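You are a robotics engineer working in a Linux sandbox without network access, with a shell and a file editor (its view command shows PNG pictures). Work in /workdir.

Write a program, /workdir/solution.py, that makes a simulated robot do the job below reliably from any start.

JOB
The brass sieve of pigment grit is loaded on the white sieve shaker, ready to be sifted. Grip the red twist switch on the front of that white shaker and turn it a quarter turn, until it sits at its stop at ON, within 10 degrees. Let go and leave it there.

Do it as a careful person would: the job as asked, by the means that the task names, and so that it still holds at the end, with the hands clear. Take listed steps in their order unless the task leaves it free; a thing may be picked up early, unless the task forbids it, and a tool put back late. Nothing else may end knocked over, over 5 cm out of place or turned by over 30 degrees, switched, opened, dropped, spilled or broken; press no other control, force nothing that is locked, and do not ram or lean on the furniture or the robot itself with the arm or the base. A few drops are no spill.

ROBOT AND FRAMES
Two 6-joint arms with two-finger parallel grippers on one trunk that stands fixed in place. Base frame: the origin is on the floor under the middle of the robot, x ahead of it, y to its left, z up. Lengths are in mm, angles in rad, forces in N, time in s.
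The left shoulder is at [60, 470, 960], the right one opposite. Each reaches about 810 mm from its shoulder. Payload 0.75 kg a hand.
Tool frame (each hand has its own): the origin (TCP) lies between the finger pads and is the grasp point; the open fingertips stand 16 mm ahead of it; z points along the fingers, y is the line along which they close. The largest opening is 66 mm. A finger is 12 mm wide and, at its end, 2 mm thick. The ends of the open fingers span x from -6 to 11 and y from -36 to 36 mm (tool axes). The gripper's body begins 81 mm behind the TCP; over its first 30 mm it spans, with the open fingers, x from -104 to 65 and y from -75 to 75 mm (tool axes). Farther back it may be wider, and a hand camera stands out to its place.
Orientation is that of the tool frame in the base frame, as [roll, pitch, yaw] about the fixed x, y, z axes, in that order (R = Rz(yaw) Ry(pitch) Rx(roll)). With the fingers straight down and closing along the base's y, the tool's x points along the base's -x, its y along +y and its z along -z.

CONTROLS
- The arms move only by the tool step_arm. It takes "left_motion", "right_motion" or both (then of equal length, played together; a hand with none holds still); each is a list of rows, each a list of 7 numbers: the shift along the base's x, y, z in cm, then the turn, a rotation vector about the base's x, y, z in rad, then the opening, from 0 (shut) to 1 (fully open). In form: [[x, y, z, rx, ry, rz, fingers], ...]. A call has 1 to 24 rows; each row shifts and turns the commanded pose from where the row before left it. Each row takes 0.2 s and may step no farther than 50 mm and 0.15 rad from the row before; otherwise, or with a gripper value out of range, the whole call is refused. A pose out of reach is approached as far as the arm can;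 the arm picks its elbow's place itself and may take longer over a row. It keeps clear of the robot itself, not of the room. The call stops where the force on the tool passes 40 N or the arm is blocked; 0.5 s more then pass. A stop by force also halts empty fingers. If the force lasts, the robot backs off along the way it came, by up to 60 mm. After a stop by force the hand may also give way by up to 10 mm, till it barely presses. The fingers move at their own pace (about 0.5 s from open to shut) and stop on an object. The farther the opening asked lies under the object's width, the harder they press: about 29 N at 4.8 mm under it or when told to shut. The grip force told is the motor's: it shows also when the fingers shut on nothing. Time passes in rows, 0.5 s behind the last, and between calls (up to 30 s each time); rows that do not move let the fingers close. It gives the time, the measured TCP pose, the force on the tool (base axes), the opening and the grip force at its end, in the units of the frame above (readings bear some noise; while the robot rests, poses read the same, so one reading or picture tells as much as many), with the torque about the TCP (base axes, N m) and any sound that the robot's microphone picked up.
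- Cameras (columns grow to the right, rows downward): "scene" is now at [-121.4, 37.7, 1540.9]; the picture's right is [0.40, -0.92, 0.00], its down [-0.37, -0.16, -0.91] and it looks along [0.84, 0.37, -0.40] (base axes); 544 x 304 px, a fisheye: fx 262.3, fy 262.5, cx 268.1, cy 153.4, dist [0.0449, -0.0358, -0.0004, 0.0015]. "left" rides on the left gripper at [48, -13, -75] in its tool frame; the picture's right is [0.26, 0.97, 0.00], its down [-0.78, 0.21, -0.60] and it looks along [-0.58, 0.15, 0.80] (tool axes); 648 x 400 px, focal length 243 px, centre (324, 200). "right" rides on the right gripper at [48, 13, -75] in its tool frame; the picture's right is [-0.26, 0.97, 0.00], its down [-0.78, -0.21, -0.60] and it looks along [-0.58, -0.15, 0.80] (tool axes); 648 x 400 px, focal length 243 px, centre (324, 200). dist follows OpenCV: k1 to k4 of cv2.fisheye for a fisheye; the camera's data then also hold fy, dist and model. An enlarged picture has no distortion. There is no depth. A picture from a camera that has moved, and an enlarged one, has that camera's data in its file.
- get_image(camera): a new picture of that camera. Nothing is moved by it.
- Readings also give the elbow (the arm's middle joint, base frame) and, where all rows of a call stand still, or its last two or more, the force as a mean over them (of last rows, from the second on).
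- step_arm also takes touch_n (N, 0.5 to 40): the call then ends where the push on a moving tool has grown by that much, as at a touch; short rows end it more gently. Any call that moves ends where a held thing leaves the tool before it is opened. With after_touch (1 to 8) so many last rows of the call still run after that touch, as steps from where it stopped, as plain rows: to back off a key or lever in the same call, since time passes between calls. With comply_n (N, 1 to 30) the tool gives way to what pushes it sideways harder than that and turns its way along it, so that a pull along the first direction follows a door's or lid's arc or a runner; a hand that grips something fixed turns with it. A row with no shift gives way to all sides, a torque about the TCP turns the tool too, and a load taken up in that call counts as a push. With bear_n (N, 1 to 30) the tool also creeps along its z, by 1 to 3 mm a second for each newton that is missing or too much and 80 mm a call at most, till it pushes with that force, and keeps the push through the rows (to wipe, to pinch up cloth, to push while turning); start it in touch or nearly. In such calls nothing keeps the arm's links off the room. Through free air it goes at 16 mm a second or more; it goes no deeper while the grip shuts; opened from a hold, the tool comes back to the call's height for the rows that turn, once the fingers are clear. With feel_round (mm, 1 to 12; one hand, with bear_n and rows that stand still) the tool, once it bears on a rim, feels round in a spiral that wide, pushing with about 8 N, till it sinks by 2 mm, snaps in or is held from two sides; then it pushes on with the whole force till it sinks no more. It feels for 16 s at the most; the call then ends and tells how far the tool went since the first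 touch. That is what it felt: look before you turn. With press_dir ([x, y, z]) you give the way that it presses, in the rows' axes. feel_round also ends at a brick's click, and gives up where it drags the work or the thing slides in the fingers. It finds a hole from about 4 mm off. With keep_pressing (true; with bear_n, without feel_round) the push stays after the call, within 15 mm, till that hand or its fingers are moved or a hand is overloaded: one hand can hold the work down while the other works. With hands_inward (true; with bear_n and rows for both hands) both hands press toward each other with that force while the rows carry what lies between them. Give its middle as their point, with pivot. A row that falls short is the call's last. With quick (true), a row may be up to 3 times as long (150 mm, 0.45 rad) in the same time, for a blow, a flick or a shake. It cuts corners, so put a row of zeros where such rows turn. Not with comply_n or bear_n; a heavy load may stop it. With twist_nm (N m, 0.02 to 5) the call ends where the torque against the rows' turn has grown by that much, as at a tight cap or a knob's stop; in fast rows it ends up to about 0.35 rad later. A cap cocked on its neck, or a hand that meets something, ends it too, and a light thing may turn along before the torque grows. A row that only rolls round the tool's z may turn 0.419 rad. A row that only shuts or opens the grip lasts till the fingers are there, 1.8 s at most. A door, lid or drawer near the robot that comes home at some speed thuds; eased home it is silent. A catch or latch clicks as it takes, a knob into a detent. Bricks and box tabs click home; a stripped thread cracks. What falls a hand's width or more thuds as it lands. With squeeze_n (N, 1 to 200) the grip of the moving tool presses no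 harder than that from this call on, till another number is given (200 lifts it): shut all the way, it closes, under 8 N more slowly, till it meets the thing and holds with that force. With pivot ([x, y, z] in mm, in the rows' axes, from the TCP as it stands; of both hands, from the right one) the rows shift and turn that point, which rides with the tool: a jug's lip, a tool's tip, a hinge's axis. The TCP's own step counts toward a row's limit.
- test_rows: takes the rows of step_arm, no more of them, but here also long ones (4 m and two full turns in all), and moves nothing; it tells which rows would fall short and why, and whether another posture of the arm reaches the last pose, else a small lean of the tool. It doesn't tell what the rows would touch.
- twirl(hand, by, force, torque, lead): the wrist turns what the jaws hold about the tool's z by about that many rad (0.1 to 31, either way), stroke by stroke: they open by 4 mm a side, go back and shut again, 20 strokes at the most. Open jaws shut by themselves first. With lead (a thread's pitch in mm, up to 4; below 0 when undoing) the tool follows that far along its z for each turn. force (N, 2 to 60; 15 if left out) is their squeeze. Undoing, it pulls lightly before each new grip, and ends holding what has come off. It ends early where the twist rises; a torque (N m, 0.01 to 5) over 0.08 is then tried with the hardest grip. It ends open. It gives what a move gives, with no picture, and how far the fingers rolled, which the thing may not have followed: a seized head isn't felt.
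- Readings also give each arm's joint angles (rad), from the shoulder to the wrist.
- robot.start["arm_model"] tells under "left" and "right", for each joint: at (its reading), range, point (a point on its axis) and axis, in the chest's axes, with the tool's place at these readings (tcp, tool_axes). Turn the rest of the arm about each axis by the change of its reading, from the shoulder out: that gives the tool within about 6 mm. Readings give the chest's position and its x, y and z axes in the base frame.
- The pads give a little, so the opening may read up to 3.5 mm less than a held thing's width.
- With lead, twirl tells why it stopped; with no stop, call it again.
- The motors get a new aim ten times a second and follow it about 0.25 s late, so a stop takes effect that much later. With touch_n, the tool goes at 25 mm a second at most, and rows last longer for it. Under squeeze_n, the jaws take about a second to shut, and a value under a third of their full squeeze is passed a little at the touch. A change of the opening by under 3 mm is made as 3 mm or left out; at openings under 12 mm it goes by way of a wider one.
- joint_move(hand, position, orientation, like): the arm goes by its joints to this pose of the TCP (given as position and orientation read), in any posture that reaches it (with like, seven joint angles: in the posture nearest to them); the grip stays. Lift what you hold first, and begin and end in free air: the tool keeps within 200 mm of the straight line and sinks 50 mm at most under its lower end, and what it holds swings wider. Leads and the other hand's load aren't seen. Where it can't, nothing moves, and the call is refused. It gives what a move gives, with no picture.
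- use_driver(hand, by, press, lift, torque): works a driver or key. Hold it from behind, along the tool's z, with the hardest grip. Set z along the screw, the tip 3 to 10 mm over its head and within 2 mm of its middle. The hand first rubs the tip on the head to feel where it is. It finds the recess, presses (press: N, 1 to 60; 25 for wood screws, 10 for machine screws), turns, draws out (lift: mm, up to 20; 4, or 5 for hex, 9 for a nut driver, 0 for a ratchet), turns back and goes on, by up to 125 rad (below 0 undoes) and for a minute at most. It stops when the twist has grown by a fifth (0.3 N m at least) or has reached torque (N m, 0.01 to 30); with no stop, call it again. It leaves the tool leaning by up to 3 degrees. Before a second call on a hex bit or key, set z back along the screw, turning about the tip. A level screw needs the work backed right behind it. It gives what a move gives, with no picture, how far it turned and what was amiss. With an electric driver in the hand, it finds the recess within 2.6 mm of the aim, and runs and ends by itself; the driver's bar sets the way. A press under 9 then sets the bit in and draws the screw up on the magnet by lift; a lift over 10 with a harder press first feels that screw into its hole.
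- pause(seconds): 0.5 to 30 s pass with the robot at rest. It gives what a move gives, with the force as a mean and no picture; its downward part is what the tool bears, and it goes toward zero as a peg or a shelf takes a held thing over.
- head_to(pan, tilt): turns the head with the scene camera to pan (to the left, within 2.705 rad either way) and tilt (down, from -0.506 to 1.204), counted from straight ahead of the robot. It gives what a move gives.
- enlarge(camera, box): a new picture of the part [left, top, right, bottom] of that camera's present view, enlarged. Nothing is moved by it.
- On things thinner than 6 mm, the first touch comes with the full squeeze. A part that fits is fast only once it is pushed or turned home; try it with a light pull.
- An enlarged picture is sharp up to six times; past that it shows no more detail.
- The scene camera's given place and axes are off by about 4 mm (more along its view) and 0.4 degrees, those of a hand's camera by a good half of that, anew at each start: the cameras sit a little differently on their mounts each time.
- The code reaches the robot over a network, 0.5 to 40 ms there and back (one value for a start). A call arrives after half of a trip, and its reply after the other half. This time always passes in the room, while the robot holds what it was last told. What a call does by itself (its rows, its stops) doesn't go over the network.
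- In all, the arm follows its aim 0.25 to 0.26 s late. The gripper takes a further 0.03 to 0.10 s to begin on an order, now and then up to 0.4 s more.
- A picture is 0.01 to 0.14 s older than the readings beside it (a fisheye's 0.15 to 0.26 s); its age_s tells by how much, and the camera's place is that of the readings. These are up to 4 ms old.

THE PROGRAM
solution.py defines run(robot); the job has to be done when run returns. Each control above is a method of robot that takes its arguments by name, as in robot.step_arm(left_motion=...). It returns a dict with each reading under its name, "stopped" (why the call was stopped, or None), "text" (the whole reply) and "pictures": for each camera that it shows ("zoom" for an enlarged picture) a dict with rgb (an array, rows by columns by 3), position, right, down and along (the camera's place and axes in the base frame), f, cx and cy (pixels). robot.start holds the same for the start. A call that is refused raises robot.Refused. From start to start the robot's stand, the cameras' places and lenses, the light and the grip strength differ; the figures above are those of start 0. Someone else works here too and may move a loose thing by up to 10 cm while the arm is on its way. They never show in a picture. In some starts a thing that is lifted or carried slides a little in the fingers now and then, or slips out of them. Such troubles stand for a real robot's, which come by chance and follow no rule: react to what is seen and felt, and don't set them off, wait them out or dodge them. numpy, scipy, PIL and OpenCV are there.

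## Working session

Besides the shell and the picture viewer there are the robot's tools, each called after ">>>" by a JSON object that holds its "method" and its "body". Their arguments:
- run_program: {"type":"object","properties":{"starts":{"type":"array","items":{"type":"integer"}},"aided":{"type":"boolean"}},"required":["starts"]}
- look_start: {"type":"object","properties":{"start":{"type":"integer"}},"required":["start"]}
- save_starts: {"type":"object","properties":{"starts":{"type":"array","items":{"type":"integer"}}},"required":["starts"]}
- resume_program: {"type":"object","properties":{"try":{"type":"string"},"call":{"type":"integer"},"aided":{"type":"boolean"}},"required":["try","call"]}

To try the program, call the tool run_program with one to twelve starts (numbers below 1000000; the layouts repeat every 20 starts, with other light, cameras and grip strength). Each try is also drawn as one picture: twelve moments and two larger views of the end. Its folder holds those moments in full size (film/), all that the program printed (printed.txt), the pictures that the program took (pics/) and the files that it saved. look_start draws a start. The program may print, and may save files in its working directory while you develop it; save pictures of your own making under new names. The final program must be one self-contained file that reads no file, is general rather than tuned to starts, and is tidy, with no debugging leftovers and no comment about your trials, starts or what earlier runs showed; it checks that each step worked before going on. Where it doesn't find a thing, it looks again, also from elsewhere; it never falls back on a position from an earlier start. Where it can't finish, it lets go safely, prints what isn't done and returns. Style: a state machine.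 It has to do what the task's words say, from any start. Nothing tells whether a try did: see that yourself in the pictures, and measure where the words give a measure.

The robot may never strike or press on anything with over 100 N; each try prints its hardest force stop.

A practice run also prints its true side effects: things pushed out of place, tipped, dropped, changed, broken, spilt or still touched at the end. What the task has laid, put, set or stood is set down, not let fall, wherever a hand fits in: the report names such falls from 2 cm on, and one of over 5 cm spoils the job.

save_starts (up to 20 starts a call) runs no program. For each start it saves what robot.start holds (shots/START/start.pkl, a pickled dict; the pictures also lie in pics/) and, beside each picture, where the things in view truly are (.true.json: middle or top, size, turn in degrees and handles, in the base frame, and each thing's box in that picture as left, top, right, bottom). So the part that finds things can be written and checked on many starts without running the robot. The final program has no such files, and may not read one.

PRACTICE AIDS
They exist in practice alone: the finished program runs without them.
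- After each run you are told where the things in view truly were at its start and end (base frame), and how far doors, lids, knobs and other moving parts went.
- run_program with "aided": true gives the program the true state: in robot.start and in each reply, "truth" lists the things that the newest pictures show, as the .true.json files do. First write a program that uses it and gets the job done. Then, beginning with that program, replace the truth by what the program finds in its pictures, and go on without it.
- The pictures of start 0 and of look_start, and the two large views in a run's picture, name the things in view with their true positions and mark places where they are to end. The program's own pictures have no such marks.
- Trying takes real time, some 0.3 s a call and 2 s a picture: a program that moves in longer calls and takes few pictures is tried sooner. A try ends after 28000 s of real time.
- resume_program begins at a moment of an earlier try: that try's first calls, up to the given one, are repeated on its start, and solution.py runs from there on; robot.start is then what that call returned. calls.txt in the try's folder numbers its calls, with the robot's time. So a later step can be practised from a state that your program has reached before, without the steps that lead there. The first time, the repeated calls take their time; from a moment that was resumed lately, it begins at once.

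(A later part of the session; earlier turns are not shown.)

View /workdir/runs/003_start7/film.png

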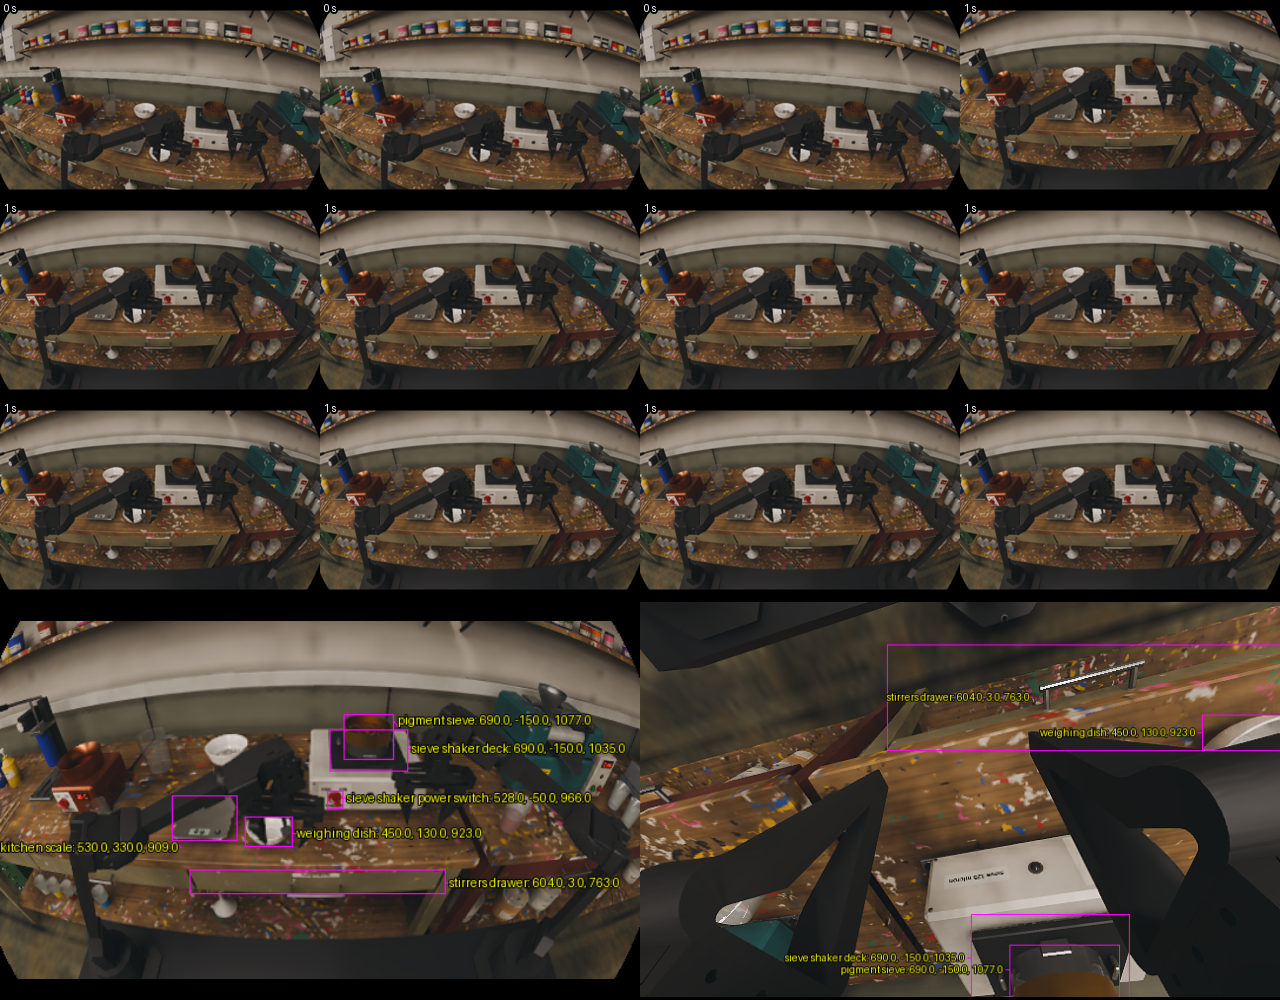

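```bash
cd /workdir; python3 -c "
import cv2,numpy as np
ims=[cv2.imread(f'runs/003_start7/pics/00{i}_zoom.png') for i in (3,4,5,6)]
cv2.imwrite('v.png',np.vstack([np.hstack(ims[:2]),np.hstack(ims[2:])]))"
```

```text
(no output)
```

View /workdir/v.png

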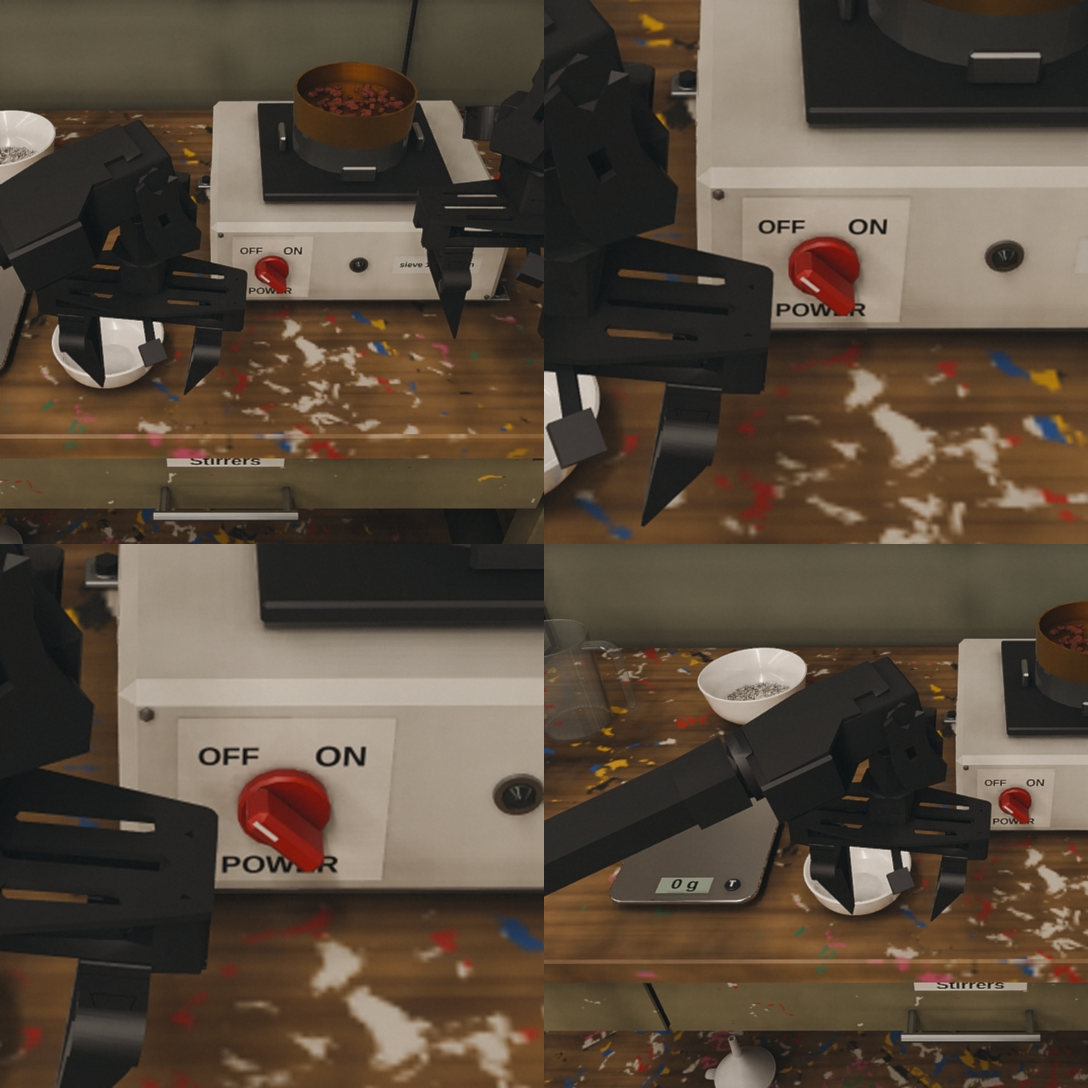

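```bash
cd /workdir; cat > kin.py <<'E'
import pickle,numpy as np
from scipy.spatial.transform import Rotation as Ro
from scipy.optimize import least_squares
s=pickle.load(open('shots/0/start.pkl','rb'))
def fk(hand,q):
    m=s['arm_model'][hand]
    R=np.eye(3);t=np.zeros(3);pts=[]
    for i in range(7):
        a=np.array(m['axis'][i]);p=np.array(m['point'][i])
        pts.append(R@p+t+[0,0,960])
        if not a.any(): continue
        Q=Ro.from_rotvec(a/np.linalg.norm(a)*(q[i]-m['at'][i])).as_matrix()
        t=t+R@(p-Q@p);R=R@Q
    return R@np.array(m['tcp'])+t+[0,0,960],R@np.array(m['tool_axes']).T,pts
def ik(hand,p,R,q0):
    def f(q):
        P,RR,_=fk(hand,q)
        return np.r_[(P-p)/200,Ro.from_matrix(RR@R.T).as_rotvec(),q[2],1e-3*(q-q0)]
    r=least_squares(f,q0); return r.x,np.abs(r.fun[:6]).max()
def pose(th,phi,flip=False):
    th=np.radians(th)
    z=np.array([np.cos(th),0,-np.sin(th)]);y=np.array([0,1.,0])*(-1 if flip else 1)
    return Ro.from_rotvec([np.radians(phi),0,0]).as_matrix()@np.c_[np.cross(y,z),y,z]
if __name__=='__main__':
  np.set_printoptions(precision=2,suppress=True,linewidth=150)
  for hand in('right','left'):
   for sw in ([520,-50,966],[520,0,966],[570,-50,966]):
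    for th in (25,40):
      q=np.array(s['arm_model'][hand]['at'])
      p0,R0,_=fk(hand,q); R1=pose(th,-45); p1=np.array(sw)
      w=Ro.from_matrix(R1@R0.T).as_rotvec()
      for a in np.linspace(0,1,15): q,e=ik(hand,p0+(p1-p0)*a,Ro.from_rotvec(w*a).as_matrix()@R0,q)
      print(hand,sw,th)
      for phi in range(-45,61,5):
        q,e=ik(hand,p1,pose(th,phi),q)
        if phi%15==0: print('  ',phi,q,round(e,3),fk(hand,q)[2][5].round())
E
python3 kin.py
```

```text
right [520, -50, 966] 25
   -45 [ 1.04  0.86 -0.    0.99 -1.33  1.29  0.95] 0.0 [ 339.   10. 1026.]
   -30 [ 1.03  0.78  0.    1.09 -1.28  1.18  1.19] 0.0 [ 339.   -8. 1039.]
   -15 [ 1.01  0.71 -0.    1.21 -1.27  1.04  1.45] 0.0 [ 339.  -28. 1048.]
   0 [ 0.98  0.64 -0.    1.32 -1.31  0.9   1.74] 0.0 [ 339.  -50. 1051.]
   15 [ 0.96  0.59 -0.    1.43 -1.42  0.76  2.07] 0.0 [ 339.  -72. 1048.]
   30 [ 0.93  0.55  0.    1.53 -1.61  0.65  2.49] 0.0 [ 339.  -92. 1039.]
   45 [ 0.91  0.53 -0.    1.61 -1.89  0.6   2.99] 0.0 [ 339. -110. 1026.]
   60 [ 0.89  0.54  0.    1.67 -2.19  0.62  3.5 ] 0.0 [ 339. -123. 1008.]
right [520, -50, 966] 40
   -45 [ 1.03  1.13  0.    0.36 -1.1   1.6   0.58] 0.0 [ 367.   41. 1057.]
   -30 [ 1.01  0.91 -0.    0.72 -0.98  1.4   0.88] 0.0 [ 367.   14. 1077.]
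   -15 [ 0.98  0.77  0.    0.95 -0.91  1.18  1.11] 0.0 [ 367.  -17. 1090.]
   0 [ 0.94  0.65 -0.    1.16 -0.87  0.94  1.33] 0.0 [ 367.  -50. 1094.]
   15 [ 0.9   0.56 -0.    1.33 -0.89  0.69  1.57] 0.0 [ 367.  -83. 1090.]
   30 [ 0.86  0.49 -0.    1.48 -1.04  0.44  1.91] 0.0 [ 367. -114. 1077.]
   45 [ 0.82  0.46  0.    1.61 -1.63  0.25  2.68] 0.0 [ 367. -141. 1057.]
   60 [ 0.79  0.47 -0.    1.71 -2.63  0.31  3.86] 0.0 [ 367. -161. 1030.]
right [520, 0, 966] 25
   -45 [ 1.09  1.16 -0.    0.41 -1.26  1.41  0.68] 0.0 [ 339.   60. 1026.]
   -30 [ 1.07  1.    0.    0.67 -1.21  1.28  1.  ] 0.0 [ 339.   42. 1039.]
   -15 [ 1.05  0.89 -0.    0.86 -1.19  1.14  1.3 ] 0.0 [ 339.   22. 1048.]
   0 [ 1.04  0.8   0.    1.03 -1.21  0.98  1.6 ] 0.0 [ 339.   -0. 1051.]
   15 [ 1.01  0.73 -0.    1.17 -1.29  0.83  1.93] 0.0 [ 339.  -22. 1048.]
   30 [ 0.99  0.68  0.    1.29 -1.45  0.7   2.32] 0.0 [ 339.  -42. 1039.]
   45 [ 0.97  0.65  0.    1.39 -1.71  0.63  2.8 ] 0.0 [ 339.  -60. 1026.]
   60 [ 0.96  0.65  0.    1.47 -2.    0.62  3.31] 0.0 [ 339.  -73. 1008.]
right [520, 0, 966] 40
   -45 [ 1.07  1.22 -0.    0.2  -1.11  1.57  0.53] 0.09 [ 347.   56. 1051.]
   -30 [ 1.05  1.19  0.    0.2  -0.97  1.52  0.7 ] 0.046 [ 357.   46. 1073.]
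   -15 [ 1.02  1.24 -0.    0.03 -0.84  1.51  0.79] 0.0 [ 367.   33. 1090.]
   0 [ 0.99  1.44  0.   -0.42 -0.7   1.55  0.8 ] 0.0 [ 367.    0. 1094.]
   15 [ 0.96  1.57 -0.   -0.67 -0.56  1.51  0.89] 0.0 [ 367.  -33. 1090.]
   30 [ 0.92  1.67 -0.   -0.87 -0.43  1.44  1.02] 0.0 [ 367.  -64. 1077.]
   45 [ 0.89  1.78 -0.   -1.02 -0.32  1.32  1.17] 0.0 [ 367.  -91. 1057.]
   60 [ 0.86  1.88 -0.   -1.13 -0.24  1.17  1.33] 0.0 [ 367. -111. 1030.]
right [570, -50, 966] 25
   -45 [ 0.97  1.    0.    0.72 -1.3   1.26  0.8 ] 0.0 [ 389.   10. 1026.]
   -30 [ 0.95  0.91 -0.    0.86 -1.24  1.14  1.05] 0.0 [ 389.   -8. 1039.]
   -15 [ 0.93  0.82  0.    1.   -1.22  1.    1.31] 0.0 [ 389.  -28. 1048.]
   0 [ 0.91  0.75  0.    1.13 -1.25  0.85  1.6 ] 0.0 [ 389.  -50. 1051.]
   15 [ 0.88  0.69  0.    1.25 -1.34  0.7   1.93] 0.0 [ 389.  -72. 1048.]
   30 [ 0.85  0.65 -0.    1.35 -1.53  0.58  2.35] 0.0 [ 389.  -92. 1039.]
   45 [ 0.83  0.63  0.    1.44 -1.85  0.51  2.88] 0.0 [ 389. -110. 1026.]
   60 [ 0.81  0.63 -0.    1.51 -2.2   0.52  3.45] 0.0 [ 389. -123. 1008.]
right [570, -50, 966] 40
   -45 [ 0.96  1.22 -0.    0.2  -1.09  1.51  0.48] 0.055 [ 403.   21. 1053.]
   -30 [ 0.94  1.18 -0.    0.2  -0.94  1.47  0.63] 0.014 [ 413.    8. 1076.]
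   -15 [ 0.9   1.37 -0.   -0.24 -0.78  1.53  0.61] 0.0 [ 417.  -17. 1090.]
   0 [ 0.87  1.49  0.   -0.52 -0.62  1.53  0.68] 0.0 [ 417.  -50. 1094.]
   15 [ 0.83  1.59  0.   -0.73 -0.47  1.49  0.79] 0.0 [ 417.  -83. 1090.]
   30 [ 0.78  1.69 -0.   -0.9  -0.32  1.42  0.92] 0.0 [ 417. -114. 1077.]
   45 [ 0.74  1.78  0.   -1.03 -0.19  1.3   1.06] 0.0 [ 417. -141. 1057.]
   60 [ 0.71  1.88 -0.   -1.13 -0.09  1.15  1.22] 0.0 [ 417. -161. 1030.]
left [520, -50, 966] 25
   -45 [ 1.03  0.8  -0.    1.12 -1.51  0.67  2.58] 0.0 [ 339.   10. 1026.]
   -30 [ 1.04  0.84 -0.    0.99 -1.3   0.78  2.13] 0.0 [ 339.   -8. 1039.]
   -15 [ 1.06  0.92  0.    0.81 -1.16  0.93  1.74] 0.0 [ 339.  -28. 1048.]
   0 [ 1.08  1.05 -0.    0.54 -1.09  1.12  1.37] 0.0 [ 339.  -50. 1050.]
   15 [ 1.09  1.23  0.    0.2  -1.09  1.28  1.  ] 0.023 [ 336.  -63. 1046.]
   30 [ 1.11  1.25  0.    0.2  -1.16  1.33  0.8 ] 0.061 [ 329.  -67. 1035.]
   45 [ 1.12  1.27 -0.    0.2  -1.25  1.37  0.6 ] 0.096 [ 324.  -72. 1021.]
   60 [ 1.13  1.3   0.    0.2  -1.35  1.4   0.4 ] 0.125 [ 319.  -76. 1004.]
left [520, -50, 966] 40
   -45 [ 0.95  0.72  0.    1.16 -1.09  0.42  2.16] 0.0 [ 367.   41. 1057.]
   -30 [ 0.98  0.79 -0.    0.96 -0.82  0.67  1.69] 0.0 [ 367.   14. 1077.]
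   -15 [ 1.01  0.93 -0.    0.65 -0.74  0.98  1.37] 0.0 [ 367.  -17. 1090.]
   0 [ 1.04  1.16 -0.    0.2  -0.75  1.29  1.05] 0.028 [ 362.  -39. 1090.]
   15 [ 1.06  1.18 -0.    0.2  -0.85  1.37  0.89] 0.087 [ 350.  -48. 1080.]
   30 [ 1.08  1.2   0.    0.2  -0.97  1.43  0.73] 0.141 [ 339.  -58. 1065.]
   45 [ 1.11  1.23 -0.    0.2  -1.11  1.49  0.56] 0.188 [ 329.  -66. 1045.]
   60 [ 1.12  1.27  0.    0.2  -1.26  1.53  0.38] 0.236 [ 321.  -73. 1021.]
left [520, 0, 966] 25
   -45 [ 0.97  0.65 -0.    1.39 -1.71  0.63  2.8 ] 0.0 [ 339.   60. 1026.]
   -30 [ 0.99  0.68 -0.    1.29 -1.45  0.7   2.32] 0.0 [ 339.   42. 1039.]
   -15 [ 1.01  0.73  0.    1.17 -1.29  0.83  1.93] 0.0 [ 339.   22. 1048.]
   0 [ 1.04  0.8  -0.    1.03 -1.21  0.98  1.6 ] 0.0 [ 339.    0. 1051.]
   15 [ 1.05  0.89  0.    0.87 -1.19  1.14  1.3 ] 0.0 [ 339.  -22. 1048.]
   30 [ 1.07  1.    0.    0.67 -1.21  1.28  1.  ] 0.0 [ 339.  -42. 1039.]
   45 [ 1.09  1.16  0.    0.41 -1.26  1.41  0.68] 0.0 [ 339.  -60. 1026.]
   60 [ 1.1   1.3  -0.    0.2  -1.35  1.48  0.38] 0.016 [ 336.  -67. 1008.]
left [520, 0, 966] 40
   -45 [ 0.89  0.58 -0.    1.41 -1.33  0.32  2.4 ] 0.0 [ 367.   91. 1057.]
   -30 [ 0.92  0.62 -0.    1.26 -0.93  0.55  1.81] 0.0 [ 367.   64. 1077.]
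   -15 [ 0.96  0.71  0.    1.07 -0.82  0.81  1.49] 0.0 [ 367.   33. 1090.]
   0 [ 0.99  0.83 -0.    0.81 -0.81  1.09  1.23] 0.0 [ 367.    0. 1094.]
   15 [ 1.02  1.08  0.    0.36 -0.85  1.4   0.92] 0.0 [ 367.  -33. 1090.]
   30 [ 1.05  1.19  0.    0.2  -0.97  1.52  0.7 ] 0.046 [ 357.  -46. 1073.]
   45 [ 1.07  1.22  0.    0.2  -1.11  1.57  0.53] 0.09 [ 347.  -56. 1051.]
   60 [ 1.09  1.27  0.    0.2  -1.26  1.61  0.36] 0.131 [ 339.  -64. 1025.]
left [570, -50, 966] 25
   -45 [ 0.95  0.91  0.    0.89 -1.38  0.61  2.38] 0.0 [ 389.   10. 1026.]
   -30 [ 0.97  0.98 -0.    0.72 -1.16  0.75  1.91] 0.0 [ 389.   -8. 1039.]
   -15 [ 0.99  1.14 -0.    0.38 -1.01  0.97  1.47] 0.0 [ 389.  -28. 1048.]
   0 [ 1.    1.23 -0.    0.2  -1.    1.09  1.17] 0.037 [ 383.  -35. 1046.]
   15 [ 1.02  1.24 -0.    0.2  -1.07  1.15  0.97] 0.078 [ 376.  -41. 1040.]
   30 [ 1.03  1.26  0.    0.2  -1.15  1.2   0.77] 0.114 [ 369.  -46. 1030.]
   45 [ 1.04  1.28  0.    0.2  -1.24  1.24  0.58] 0.149 [ 363.  -51. 1017.]
   60 [ 1.05  1.31 -0.    0.2  -1.35  1.27  0.39] 0.178 [ 359.  -55. 1002.]
left [570, -50, 966] 40
   -45 [ 0.88  0.84 -0.    0.92 -0.81  0.42  1.84] 0.0 [ 417.   41. 1057.]
   -30 [ 0.91  0.95  0.    0.64 -0.64  0.74  1.45] 0.0 [ 417.   14. 1077.]
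   -15 [ 0.94  1.17 -0.    0.2  -0.62  1.08  1.14] 0.026 [ 412.   -7. 1086.]
   0 [ 0.96  1.17  0.    0.2  -0.72  1.17  1.  ] 0.084 [ 399.  -17. 1082.]
   15 [ 0.99  1.19 -0.    0.2  -0.83  1.25  0.85] 0.14 [ 387.  -27. 1073.]
   30 [ 1.01  1.21 -0.    0.2  -0.96  1.31  0.7 ] 0.191 [ 376.  -38. 1059.]
   45 [ 1.04  1.24  0.    0.2  -1.1   1.36  0.53] 0.238 [ 366.  -47. 1041.]
   60 [ 1.05  1.28 -0.    0.2  -1.25  1.4   0.36] 0.289 [ 358.  -55. 1018.]
```

```bash
cd /workdir; cat > solution.py <<'E'
import numpy as np, pickle
from scipy.spatial.transform import Rotation as Ro
np.set_printoptions(precision=2,suppress=True,linewidth=160)
def pose(th,phi):
    th=np.radians(th)
    z=np.array([np.cos(th),0,-np.sin(th)]);y=np.array([0,1.,0])
    return Ro.from_rotvec([np.radians(phi),0,0]).as_matrix()@np.c_[np.cross(y,z),y,z]
class A:
    def __init__(s,robot): s.r=robot; s.last=robot.start
    def P(s,h): return np.array(s.last[h+'_position']),Ro.from_euler('xyz',s.last[h+'_orientation']).as_matrix()
    def show(s,h,tag=''):
        l=s.last
        print(tag,l['time'],l['stopped'],l[h+'_position'],l[h+'_orientation'],'F',l[h+'_force'],l[h+'_wrist_torque'],'q',l[h+'_joint angles'],l[h+'_finger_gap'],list(l.get('pictures',{})))
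    def go(s,h,p,R=None,g=1.0,v=30,**k):
        p0,R0=s.P(h); R=R0 if R is None else R
        d=np.array(p)-p0; w=Ro.from_matrix(R@R0.T).as_rotvec()
        n=int(max(1,np.ceil(np.linalg.norm(d)/v),np.ceil(np.linalg.norm(w)/.12)))
        s.last=s.r.step_arm(**{h+'_motion':[[*(d/10/n),*(w/n),g]]*n},**k)
        p1,R1=s.P(h)
        s.show(h); print('   err',p1-p,np.degrees(Ro.from_matrix(R1@R.T).as_rotvec()))
def run(robot):
    a=A(robot)
    robot.head_to(pan=0.0,tilt=0.7)
    a.go('left',[250,380,1150])
    print(a.last['text'])
    R=pose(25,-45)
    p=np.array([400,-60,1100.])
    try:
        a.last=robot.joint_move(hand='right',position=p.tolist(),orientation=Ro.from_matrix(R).as_euler('xyz').tolist(),like=[1.0,.6,0,1.2,1.8,-1.2,-2.2])
        print(a.last['text'])
    except robot.Refused as e:
        print('refused',e)
    a.show('right')
    def pics():
        robot.enlarge(camera='scene',box=[200,90,360,250]); robot.get_image(camera='right')
    pics()
    sw=np.array([518,-50,966.])
    p=sw-80*R[:,2]
    a.go('right',p,R); a.go('right',p,R);a.go('right',p,R)
    pics()
    p=sw-40*R[:,2]
    a.go('right',p,R); a.go('right',p,R)
    pics()
    robot.enlarge(camera='right',box=[224,120,424,320])
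E
```

```text
(no output)
```

>>> {"method": "run_program", "body": {"starts": [7], "aided": true}}

```text
start 7: the program ran to its end; ended at 13 s after 15 calls; force stops 0; side effects: none; picture: runs/004_start7/film.png
truly, at the start (base frame, mm): sieve shaker power switch middle [528.0, -50.0, 966.0], turned to 0.0 degrees (shut 0.0, open 90.0); weighing dish middle [450.0, 130.0, 923.0], turned 90.0 degrees; kitchen scale middle [530.0, 330.0, 909.0], turned -90.0 degrees; pigment sieve middle [690.0, -150.0, 1077.0], turned 90.0 degrees; sieve shaker deck middle [690.0, -150.0, 1035.0], slid to 0.0 (shut -12.0, open 12.0); stirrers drawer middle [604.0, 3.0, 763.0], slid to 0.0 (shut 0.0, open 371.0)
truly, at the end (base frame, mm): sieve shaker power switch middle [528.0, -50.0, 966.0], turned to 0.0 degrees (shut 0.0, open 90.0); weighing dish middle [450.0, 130.0, 923.0], turned 90.0 degrees; sieve shaker deck middle [690.0, -150.0, 1035.0], slid to 0.0 (shut -12.0, open 12.0); stirrers drawer middle [604.0, 3.0, 763.0], slid to 0.0 (shut 0.0, open 371.0); pigment sieve middle [690.0, -150.0, 1077.0], turned 90.0 degrees; kitchen scale middle [530.0, 330.0, 909.0], turned -90.0 degrees; glue size jar middle [450.0, 650.0, 960.0], turned 90.0 degrees
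truly, parts that move: sieve shaker power switch turns from 0 (shut) to 90 (open) degrees: 0 at the start, 0 to 0 on the way, 0 at the end; sieve shaker deck slides from -12 (shut) to 12 (open) mm: 0 at the start, 0 to 0 on the way, 0 at the end; stirrers drawer slides from 0 (shut) to 371 (open) mm: 0 at the start, 0 to 0 on the way, 0 at the end
1
left_joint angles: [0.435, -0.421, 0.0, 1.662, 0.003, 1.909, 0.433]
left_elbow: [-2.1, 499.0, 1258.1]
right_position: [290.0, -204.4, 1128.0]
right_orientation: [-3.135, -0.005, 3.14]
right_force: [1.4, 1.4, 1.5]
right_wrist_torque: [-0.03, 0.14, 0.03]
right_finger_gap: 66.1
right_grip_force: 0.0
right_joint angles: [0.857, 0.003, 0.0, 1.339, 0.0, 1.808, 0.857]
right_elbow: [99.8, -424.1, 1259.9]
left joints allow a turn about the tool's z of: [3.491, -2.618]
chest position: [0.1, 0.2, 960.1]
chest axes: [[1.0, 0.0, 0.0], [0.0, 1.0, 0.0], [0.0, 0.0, 1.0]]
head pan, tilt: [0.0, 0.7]
time: 8.4
left_position: [253.3, 381.1, 1155.3]
left_orientation: [3.14, -0.011, -3.14]
left_force: [8.3, -4.4, 5.9]
left_wrist_torque: [-0.05, -0.25, 0.03]
left_finger_gap: 66.1
left_grip_force: 0.1
left_joint angles: [0.428, -0.422, 0.0, 1.663, 0.003, 1.911, 0.429]
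left_elbow: [-2.9, 499.2, 1258.2]
right_position: [401.8, -59.7, 1094.2]
right_orientation: [-1.967, 0.69, -2.148]
right_force: [-1.5, -7.4, 0.1]
right_wrist_torque: [0.11, -0.13, 0.34]
right_finger_gap: 66.1
right_grip_force: 0.0
right_joint angles: [1.241, 0.513, 0.0, 1.187, 1.871, -1.522, -2.293]
right_elbow: [124.0, -282.0, 1191.9]
chest position: [0.1, 0.2, 960.1]
chest axes: [[1.0, 0.0, 0.0], [0.0, 1.0, 0.0], [0.0, 0.0, 1.0]]
head pan, tilt: [0.0, 0.7]
 8.4 None [401.8, -59.7, 1094.2] [-1.967, 0.69, -2.148] F [-1.5, -7.4, 0.1] [0.11, -0.13, 0.34] q [1.241, 0.513, 0.0, 1.187, 1.871, -1.522, -2.293] 66.1 []
 9.8 None [439.2, -28.2, 986.3] [-1.977, 0.67, -2.159] F [-8.0, -19.2, 0.5] [-0.1, 0.12, -0.37] q [1.192, 0.777, 0.0, 1.079, 1.862, -1.436, -2.175] 66.1 []
   err [-6.3  -2.11 -3.61] [-1.07  1.05 -0.07]
 10.6 None [446.3, -25.5, 989.1] [-1.972, 0.697, -2.157] F [-9.3, -19.1, 0.9] [-0.08, 0.12, -0.38] q [1.183, 0.792, 0.0, 1.045, 1.85, -1.431, -2.168] 66.1 []
   err [ 0.8   0.59 -0.81] [ 0.1   0.01 -0.13]
 11.3 None [446.5, -25.3, 989.3] [-1.972, 0.698, -2.157] F [-6.6, -12.9, 0.7] [-0.07, 0.13, -0.25] q [1.183, 0.792, 0.0, 1.044, 1.85, -1.429, -2.168] 66.1 []
   err [ 1.    0.79 -0.61] [ 0.15 -0.03 -0.13]
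 12.3 None [481.1, -38.9, 978.1] [-1.974, 0.698, -2.159] F [-10.5, -19.7, 1.1] [-0.08, 0.13, -0.37] q [1.115, 0.815, 0.0, 1.042, 1.833, -1.363, -2.166] 66.1 []
   err [-0.65 -0.85  0.15] [ 0.2   0.05 -0.18]
 13.0 None [482.1, -37.5, 977.5] [-1.974, 0.7, -2.152] F [-6.1, -9.1, 1.9] [-0.07, 0.12, -0.41] q [1.115, 0.817, 0.0, 1.04, 1.831, -1.354, -2.166] 66.1 []
   err [ 0.35  0.55 -0.45] [ 0.29 -0.02  0.23]
```

```bash
cd /workdir; cat > mont.py <<'E'
import sys,cv2,numpy as np
out,cols,*fs=sys.argv[1:];cols=int(cols)
ims=[cv2.imread(f) for f in fs]
H=max(i.shape[0] for i in ims);W=max(i.shape[1] for i in ims)
T=[]
for f,i in zip(fs,ims):
    t=np.zeros((H,W,3),np.uint8);t[:i.shape[0],:i.shape[1]]=i
    cv2.putText(t,f.replace('runs/','').replace('pics/',''),(4,14),0,.45,(0,255,255),1);T.append(t)
while len(T)%cols:T.append(np.zeros((H,W,3),np.uint8))
cv2.imwrite(out,np.vstack([np.hstack(T[i:i+cols]) for i in range(0,len(T),cols)]))
E
ls runs/004_start7/pics; head -30 runs/004_start7/printed.txt; python3 mont.py v.png 3 $(ls runs/004_start7/pics/*.png | grep -v 000_)
```

```text
000_left.json
000_left.png
000_right.json
000_right.png
000_scene.json
000_scene.png
005_zoom.json
005_zoom.png
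006_right.json
006_right.png
010_zoom.json
010_zoom.png
011_right.json
011_right.png
014_zoom.json
014_zoom.png
015_right.json
015_right.png
016_zoom.json
016_zoom.png
 4.0 None [253.8, 379.4, 1155.9] [-3.142, -0.007, 3.14] F [9.1, -5.3, 8.9] [-0.09, -0.32, 0.04] q [0.435, -0.421, 0.0, 1.662, 0.003, 1.909, 0.433] 66.1 []
   err [ 3.8 -0.6  5.9] [-0.7  0.   0. ]
time: 4.0
left_position: [253.8, 379.4, 1155.9]
left_orientation: [-3.142, -0.007, 3.14]
left_force: [9.1, -5.3, 8.9]
left_wrist_torque: [-0.09, -0.32, 0.04]
left_finger_gap: 66.1
left_grip_force: 0.1
left_joint angles: [0.435, -0.421, 0.0, 1.662, 0.003, 1.909, 0.433]
left_elbow: [-2.1, 499.0, 1258.1]
right_position: [290.0, -204.4, 1128.0]
right_orientation: [-3.135, -0.005, 3.14]
right_force: [1.4, 1.4, 1.5]
right_wrist_torque: [-0.03, 0.14, 0.03]
right_finger_gap: 66.1
right_grip_force: 0.0
right_joint angles: [0.857, 0.003, 0.0, 1.339, 0.0, 1.808, 0.857]
right_elbow: [99.8, -424.1, 1259.9]
left joints allow a turn about the tool's z of: [3.491, -2.618]
chest position: [0.1, 0.2, 960.1]
chest axes: [[1.0, 0.0, 0.0], [0.0, 1.0, 0.0], [0.0, 0.0, 1.0]]
head pan, tilt: [0.0, 0.7]
time: 8.4
left_position: [253.3, 381.1, 1155.3]
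left_orientation: [3.14, -0.011, -3.14]
left_force: [8.3, -4.4, 5.9]
left_wrist_torque: [-0.05, -0.25, 0.03]
left_finger_gap: 66.1
left_grip_force: 0.1
```

View /workdir/v.png

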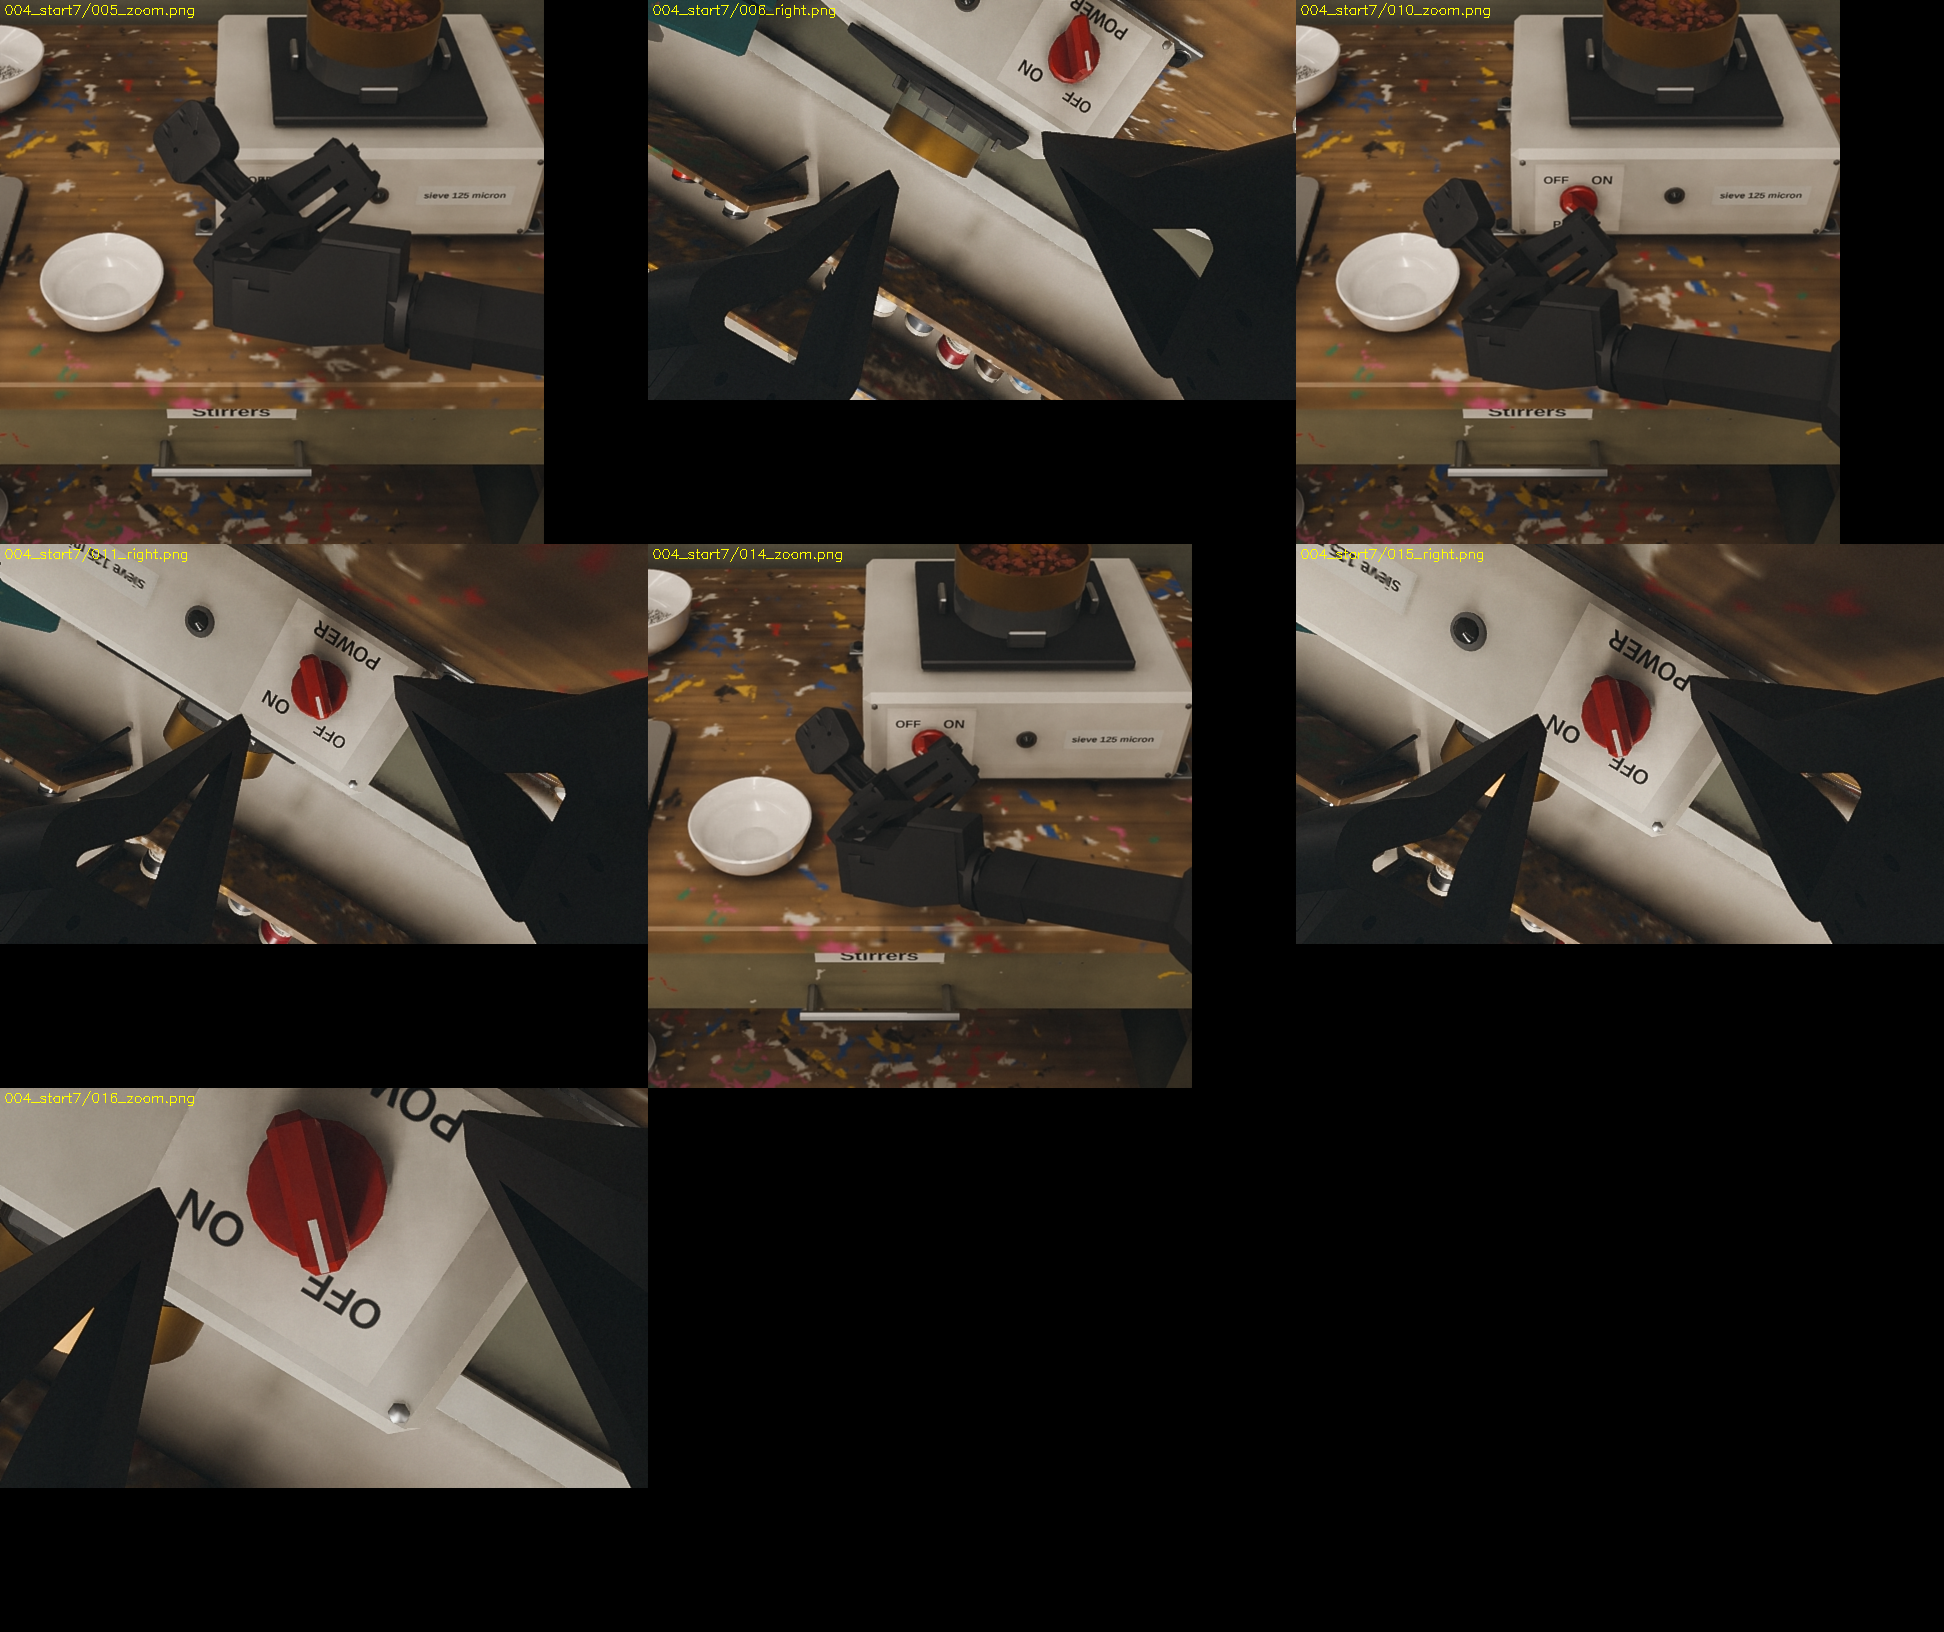

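```bash
cd /workdir; cat > explore_base.py <<'E'
import numpy as np, pickle
from scipy.spatial.transform import Rotation as Ro
np.set_printoptions(precision=2,suppress=True,linewidth=160)
def pose(th,phi):
    th=np.radians(th)
    z=np.array([np.cos(th),0,-np.sin(th)]);y=np.array([0,1.,0])
    return Ro.from_rotvec([np.radians(phi),0,0]).as_matrix()@np.c_[np.cross(y,z),y,z]
class A:
    def __init__(s,robot): s.r=robot; s.last=robot.start
    def P(s,h): return np.array(s.last[h+'_position']),Ro.from_euler('xyz',s.last[h+'_orientation']).as_matrix()
    def show(s,h,tag=''):
        l=s.last
        sw=[t['now'] for t in l.get('truth',[]) if 'switch' in t['name']]
        print(tag,l['time'],l['stopped'],l[h+'_position'],l[h+'_orientation'],'F',l[h+'_force'],l[h+'_wrist_torque'],'q',l[h+'_joint angles'],l[h+'_finger_gap'],l[h+'_grip_force'],'SW',sw,[k for k in l if not k.startswith(('left','right','chest','head')) and k not in('time','text','stopped','pictures','truth')])
    def go(s,h,p,R=None,g=1.0,v=30,**k):
        p0,R0=s.P(h); R=R0 if R is None else R
        d=np.array(p)-p0; w=Ro.from_matrix(R@R0.T).as_rotvec()
        n=int(max(1,np.ceil(np.linalg.norm(d)/v),np.ceil(np.linalg.norm(w)/.12)))
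        s.last=s.r.step_arm(**{h+'_motion':[[*(d/10/n),*(w/n),g]]*n},**k)
        p1,R1=s.P(h)
        s.show(h); print('   err',p1-p,np.degrees(Ro.from_matrix(R1@R.T).as_rotvec()))
E
cat explore_base.py > solution.py; cat >> solution.py <<'E'
def run(robot):
    a=A(robot)
    a.last=robot.pause(seconds=.5)
    # left camera looks at the right hand from the side
    R=Ro.from_euler('z',-1.35).as_matrix()@pose(80,0)
    a.go('left',[400,330,1090],R)
    def pics():
        robot.get_image(camera='left');r=robot.get_image(camera='right')
        print('   truth',[t['now'] for t in r['truth'] if 'switch' in t['name']])
    pics()
    R=pose(25,-45)
    sw=np.array([515,-50,966.])
    a.go('right',sw-15*R[:,2],R,g=.6,v=10); a.go('right',sw,R,g=.6,v=5)
    pics()
    a.last=robot.step_arm(right_motion=[[0,0,0,0,0,0,0]]*2);a.show('right','shut')
    pics()
    for i in range(7):
        p,_=a.P('right')
        a.last=robot.step_arm(right_motion=[[0,0,0,np.radians(5),0,0,0]]*3);a.show('right','turn%d'%i)
        if 'sound' in a.last['text']: print(a.last['text'])
        pics()
    a.last=robot.step_arm(right_motion=[[0,0,0,0,0,0,.6]]*2);a.show('right','open')
    pics()
    p,R=a.P('right')
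    a.go('right',p-60*R[:,2],R,g=.6)
    pics()
    robot.enlarge(camera='scene',box=[200,90,360,250])
E
```

```text
(no output)
```

>>> {"method": "resume_program", "body": {"try": "004_start7", "call": 15, "aided": true}}

```text
start 7: the program ran to its end; ended at 37 s after 39 calls; force stops 1, the hardest at 40 N; side effects: none; picture: runs/005_start7/film.png
truly, at the start (base frame, mm): sieve shaker power switch middle [528.0, -50.0, 966.0], turned to 0.0 degrees (shut 0.0, open 90.0); weighing dish middle [450.0, 130.0, 923.0], turned 90.0 degrees; kitchen scale middle [530.0, 330.0, 909.0], turned -90.0 degrees; pigment sieve middle [690.0, -150.0, 1077.0], turned 90.0 degrees; sieve shaker deck middle [690.0, -150.0, 1035.0], slid to 0.0 (shut -12.0, open 12.0); stirrers drawer middle [604.0, 3.0, 763.0], slid to 0.0 (shut 0.0, open 371.0)
truly, at the end (base frame, mm): sieve shaker power switch middle [528.0, -50.0, 966.0], turned to 88.5 degrees (shut 0.0, open 90.0); kitchen scale tare button middle [444.0, 275.0, 919.0], slid to -0.0 (shut 0.0, open 2.0); weighing dish middle [450.0, 130.0, 923.0], turned 90.0 degrees; kitchen scale middle [530.0, 330.0, 909.0], turned -90.0 degrees; stirrers drawer middle [604.0, 3.0, 763.0], slid to 0.0 (shut 0.0, open 371.0); sieve shaker deck middle [690.0, -152.0, 1035.0], slid to 1.8 (shut -12.0, open 12.0); pigment sieve middle [690.0, -152.0, 1077.0], turned 90.0 degrees; glue size jar middle [450.0, 650.0, 960.0], turned 90.0 degrees
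truly, parts that move: sieve shaker power switch turns from 0 (shut) to 90 (open) degrees: 0 at the start, 0 to 90 on the way, 88.5 at the end; sieve shaker deck slides from -12 (shut) to 12 (open) mm: 0 at the start, -3 to 3.7 on the way, 1.8 at the end; stirrers drawer slides from 0 (shut) to 371 (open) mm: 0 at the start, 0 to 0 on the way, 0 at the end; kitchen scale tare button slides from 0 (shut) to 2 (open) mm: -0 at the start, -0 to -0 on the way, -0 at the end
 []
   err [ 0.09 -0.68  1.52] [ 0.15 -0.03  0.04]
 19.6 None [514.9, -49.5, 965.4] [-1.969, 0.695, -2.154] F [-12.1, -19.5, 1.2] [-0.01, 0.08, -0.43] q [1.052, 0.857, 0.0, 1.007, 1.813, -1.302, -2.178] 40.0 0.0 SW [0.0] []
   err [-0.1  0.5 -0.6] [-0.07 -0.04 -0.07]
   truth [0.0]
shut 25.4 None [515.1, -53.8, 964.1] [-1.974, 0.698, -2.18] F [-18.7, -22.5, 1.8] [0.19, -0.15, 0.25] q [1.051, 0.86, 0.0, 1.002, 1.82, -1.321, -2.171] 17.4 27.9 SW [7.5] []
   truth [7.5]
turn0 26.6 None [515.1, -50.8, 960.8] [-2.184, 0.899, -2.335] F [-0.5, 11.4, 5.0] [0.02, 0.03, -0.63] q [1.038, 0.803, 0.0, 1.084, 1.855, -1.215, -1.936] 16.5 27.7 SW [21.0] []
   truth [21.2]
turn1 27.8 None [515.0, -46.8, 957.5] [-2.538, 1.052, -2.613] F [4.5, 16.0, 1.3] [-0.19, -0.25, -0.25] q [1.023, 0.733, 0.0, 1.192, 1.869, -1.07, -1.695] 11.9 27.9 SW [30.7] []
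   truth [30.8]
turn2 29.0 None [514.7, -42.5, 956.2] [-3.074, 1.131, -3.075] F [12.0, 21.9, -0.2] [-0.2, 0.07, -0.32] q [1.004, 0.67, 0.0, 1.302, 1.831, -0.918, -1.419] 11.9 28.4 SW [45.2] []
   truth [45.2]
turn3 30.2 None [513.9, -41.0, 954.5] [2.656, 1.081, 2.714] F [16.5, 25.2, 0.5] [-0.31, -0.05, -0.28] q [0.981, 0.618, 0.0, 1.408, 1.737, -0.78, -1.101] 11.9 28.1 SW [49.8] []
   truth [49.9]
turn4 31.6 stopped in row 3 (right hand): the force on the tool passed its limit at 40 N (the readings are from after the stop); the commanded pose is now the measured one [513.1, -36.5, 954.5] [2.316, 0.96, 2.442] F [0.5, -6.3, -0.2] [-0.02, -0.04, 0.37] q [0.962, 0.586, 0.0, 1.487, 1.592, -0.667, -0.784] 11.9 28.1 SW [61.5] ['stops so far', 'stopped in row 3 (right hand)']
   truth [61.4]
turn5 32.9 None [512.2, -30.7, 956.2] [2.03, 0.777, 2.22] F [12.5, 18.5, 0.0] [-0.18, -0.03, -0.47] q [0.949, 0.578, 0.0, 1.555, 1.328, -0.616, -0.309] 11.9 28.4 SW [75.8] ['stops so far']
   truth [75.8]
turn6 34.1 None [510.7, -25.9, 959.0] [1.85, 0.566, 2.123] F [22.5, 27.5, 0.1] [-0.49, 0.73, 0.08] q [0.935, 0.576, 0.0, 1.614, 1.035, -0.614, 0.182] 11.9 28.4 SW [90.0] ['heard', 'stops so far']
   truth [90.0]
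open 35.3 None [511.2, -31.7, 955.1] [1.852, 0.544, 2.105] F [7.2, 9.4, -0.6] [-0.16, 0.58, 0.25] q [0.932, 0.574, 0.0, 1.628, 1.035, -0.625, 0.213] 40.0 0.0 SW [90.0] ['stops so far']
   truth [90.0]
 36.5 None [460.8, -56.8, 961.9] [1.869, 0.553, 2.105] F [9.5, 11.3, -6.1] [-0.06, 0.19, 0.34] q [0.998, 0.433, 0.0, 1.847, 1.054, -0.709, 0.246] 40.0 0.1 SW [88.5] ['stops so far']
   err [ 3.6  -3.17 -7.45] [-0.87  0.45 -0.51]
   truth [88.5]
```

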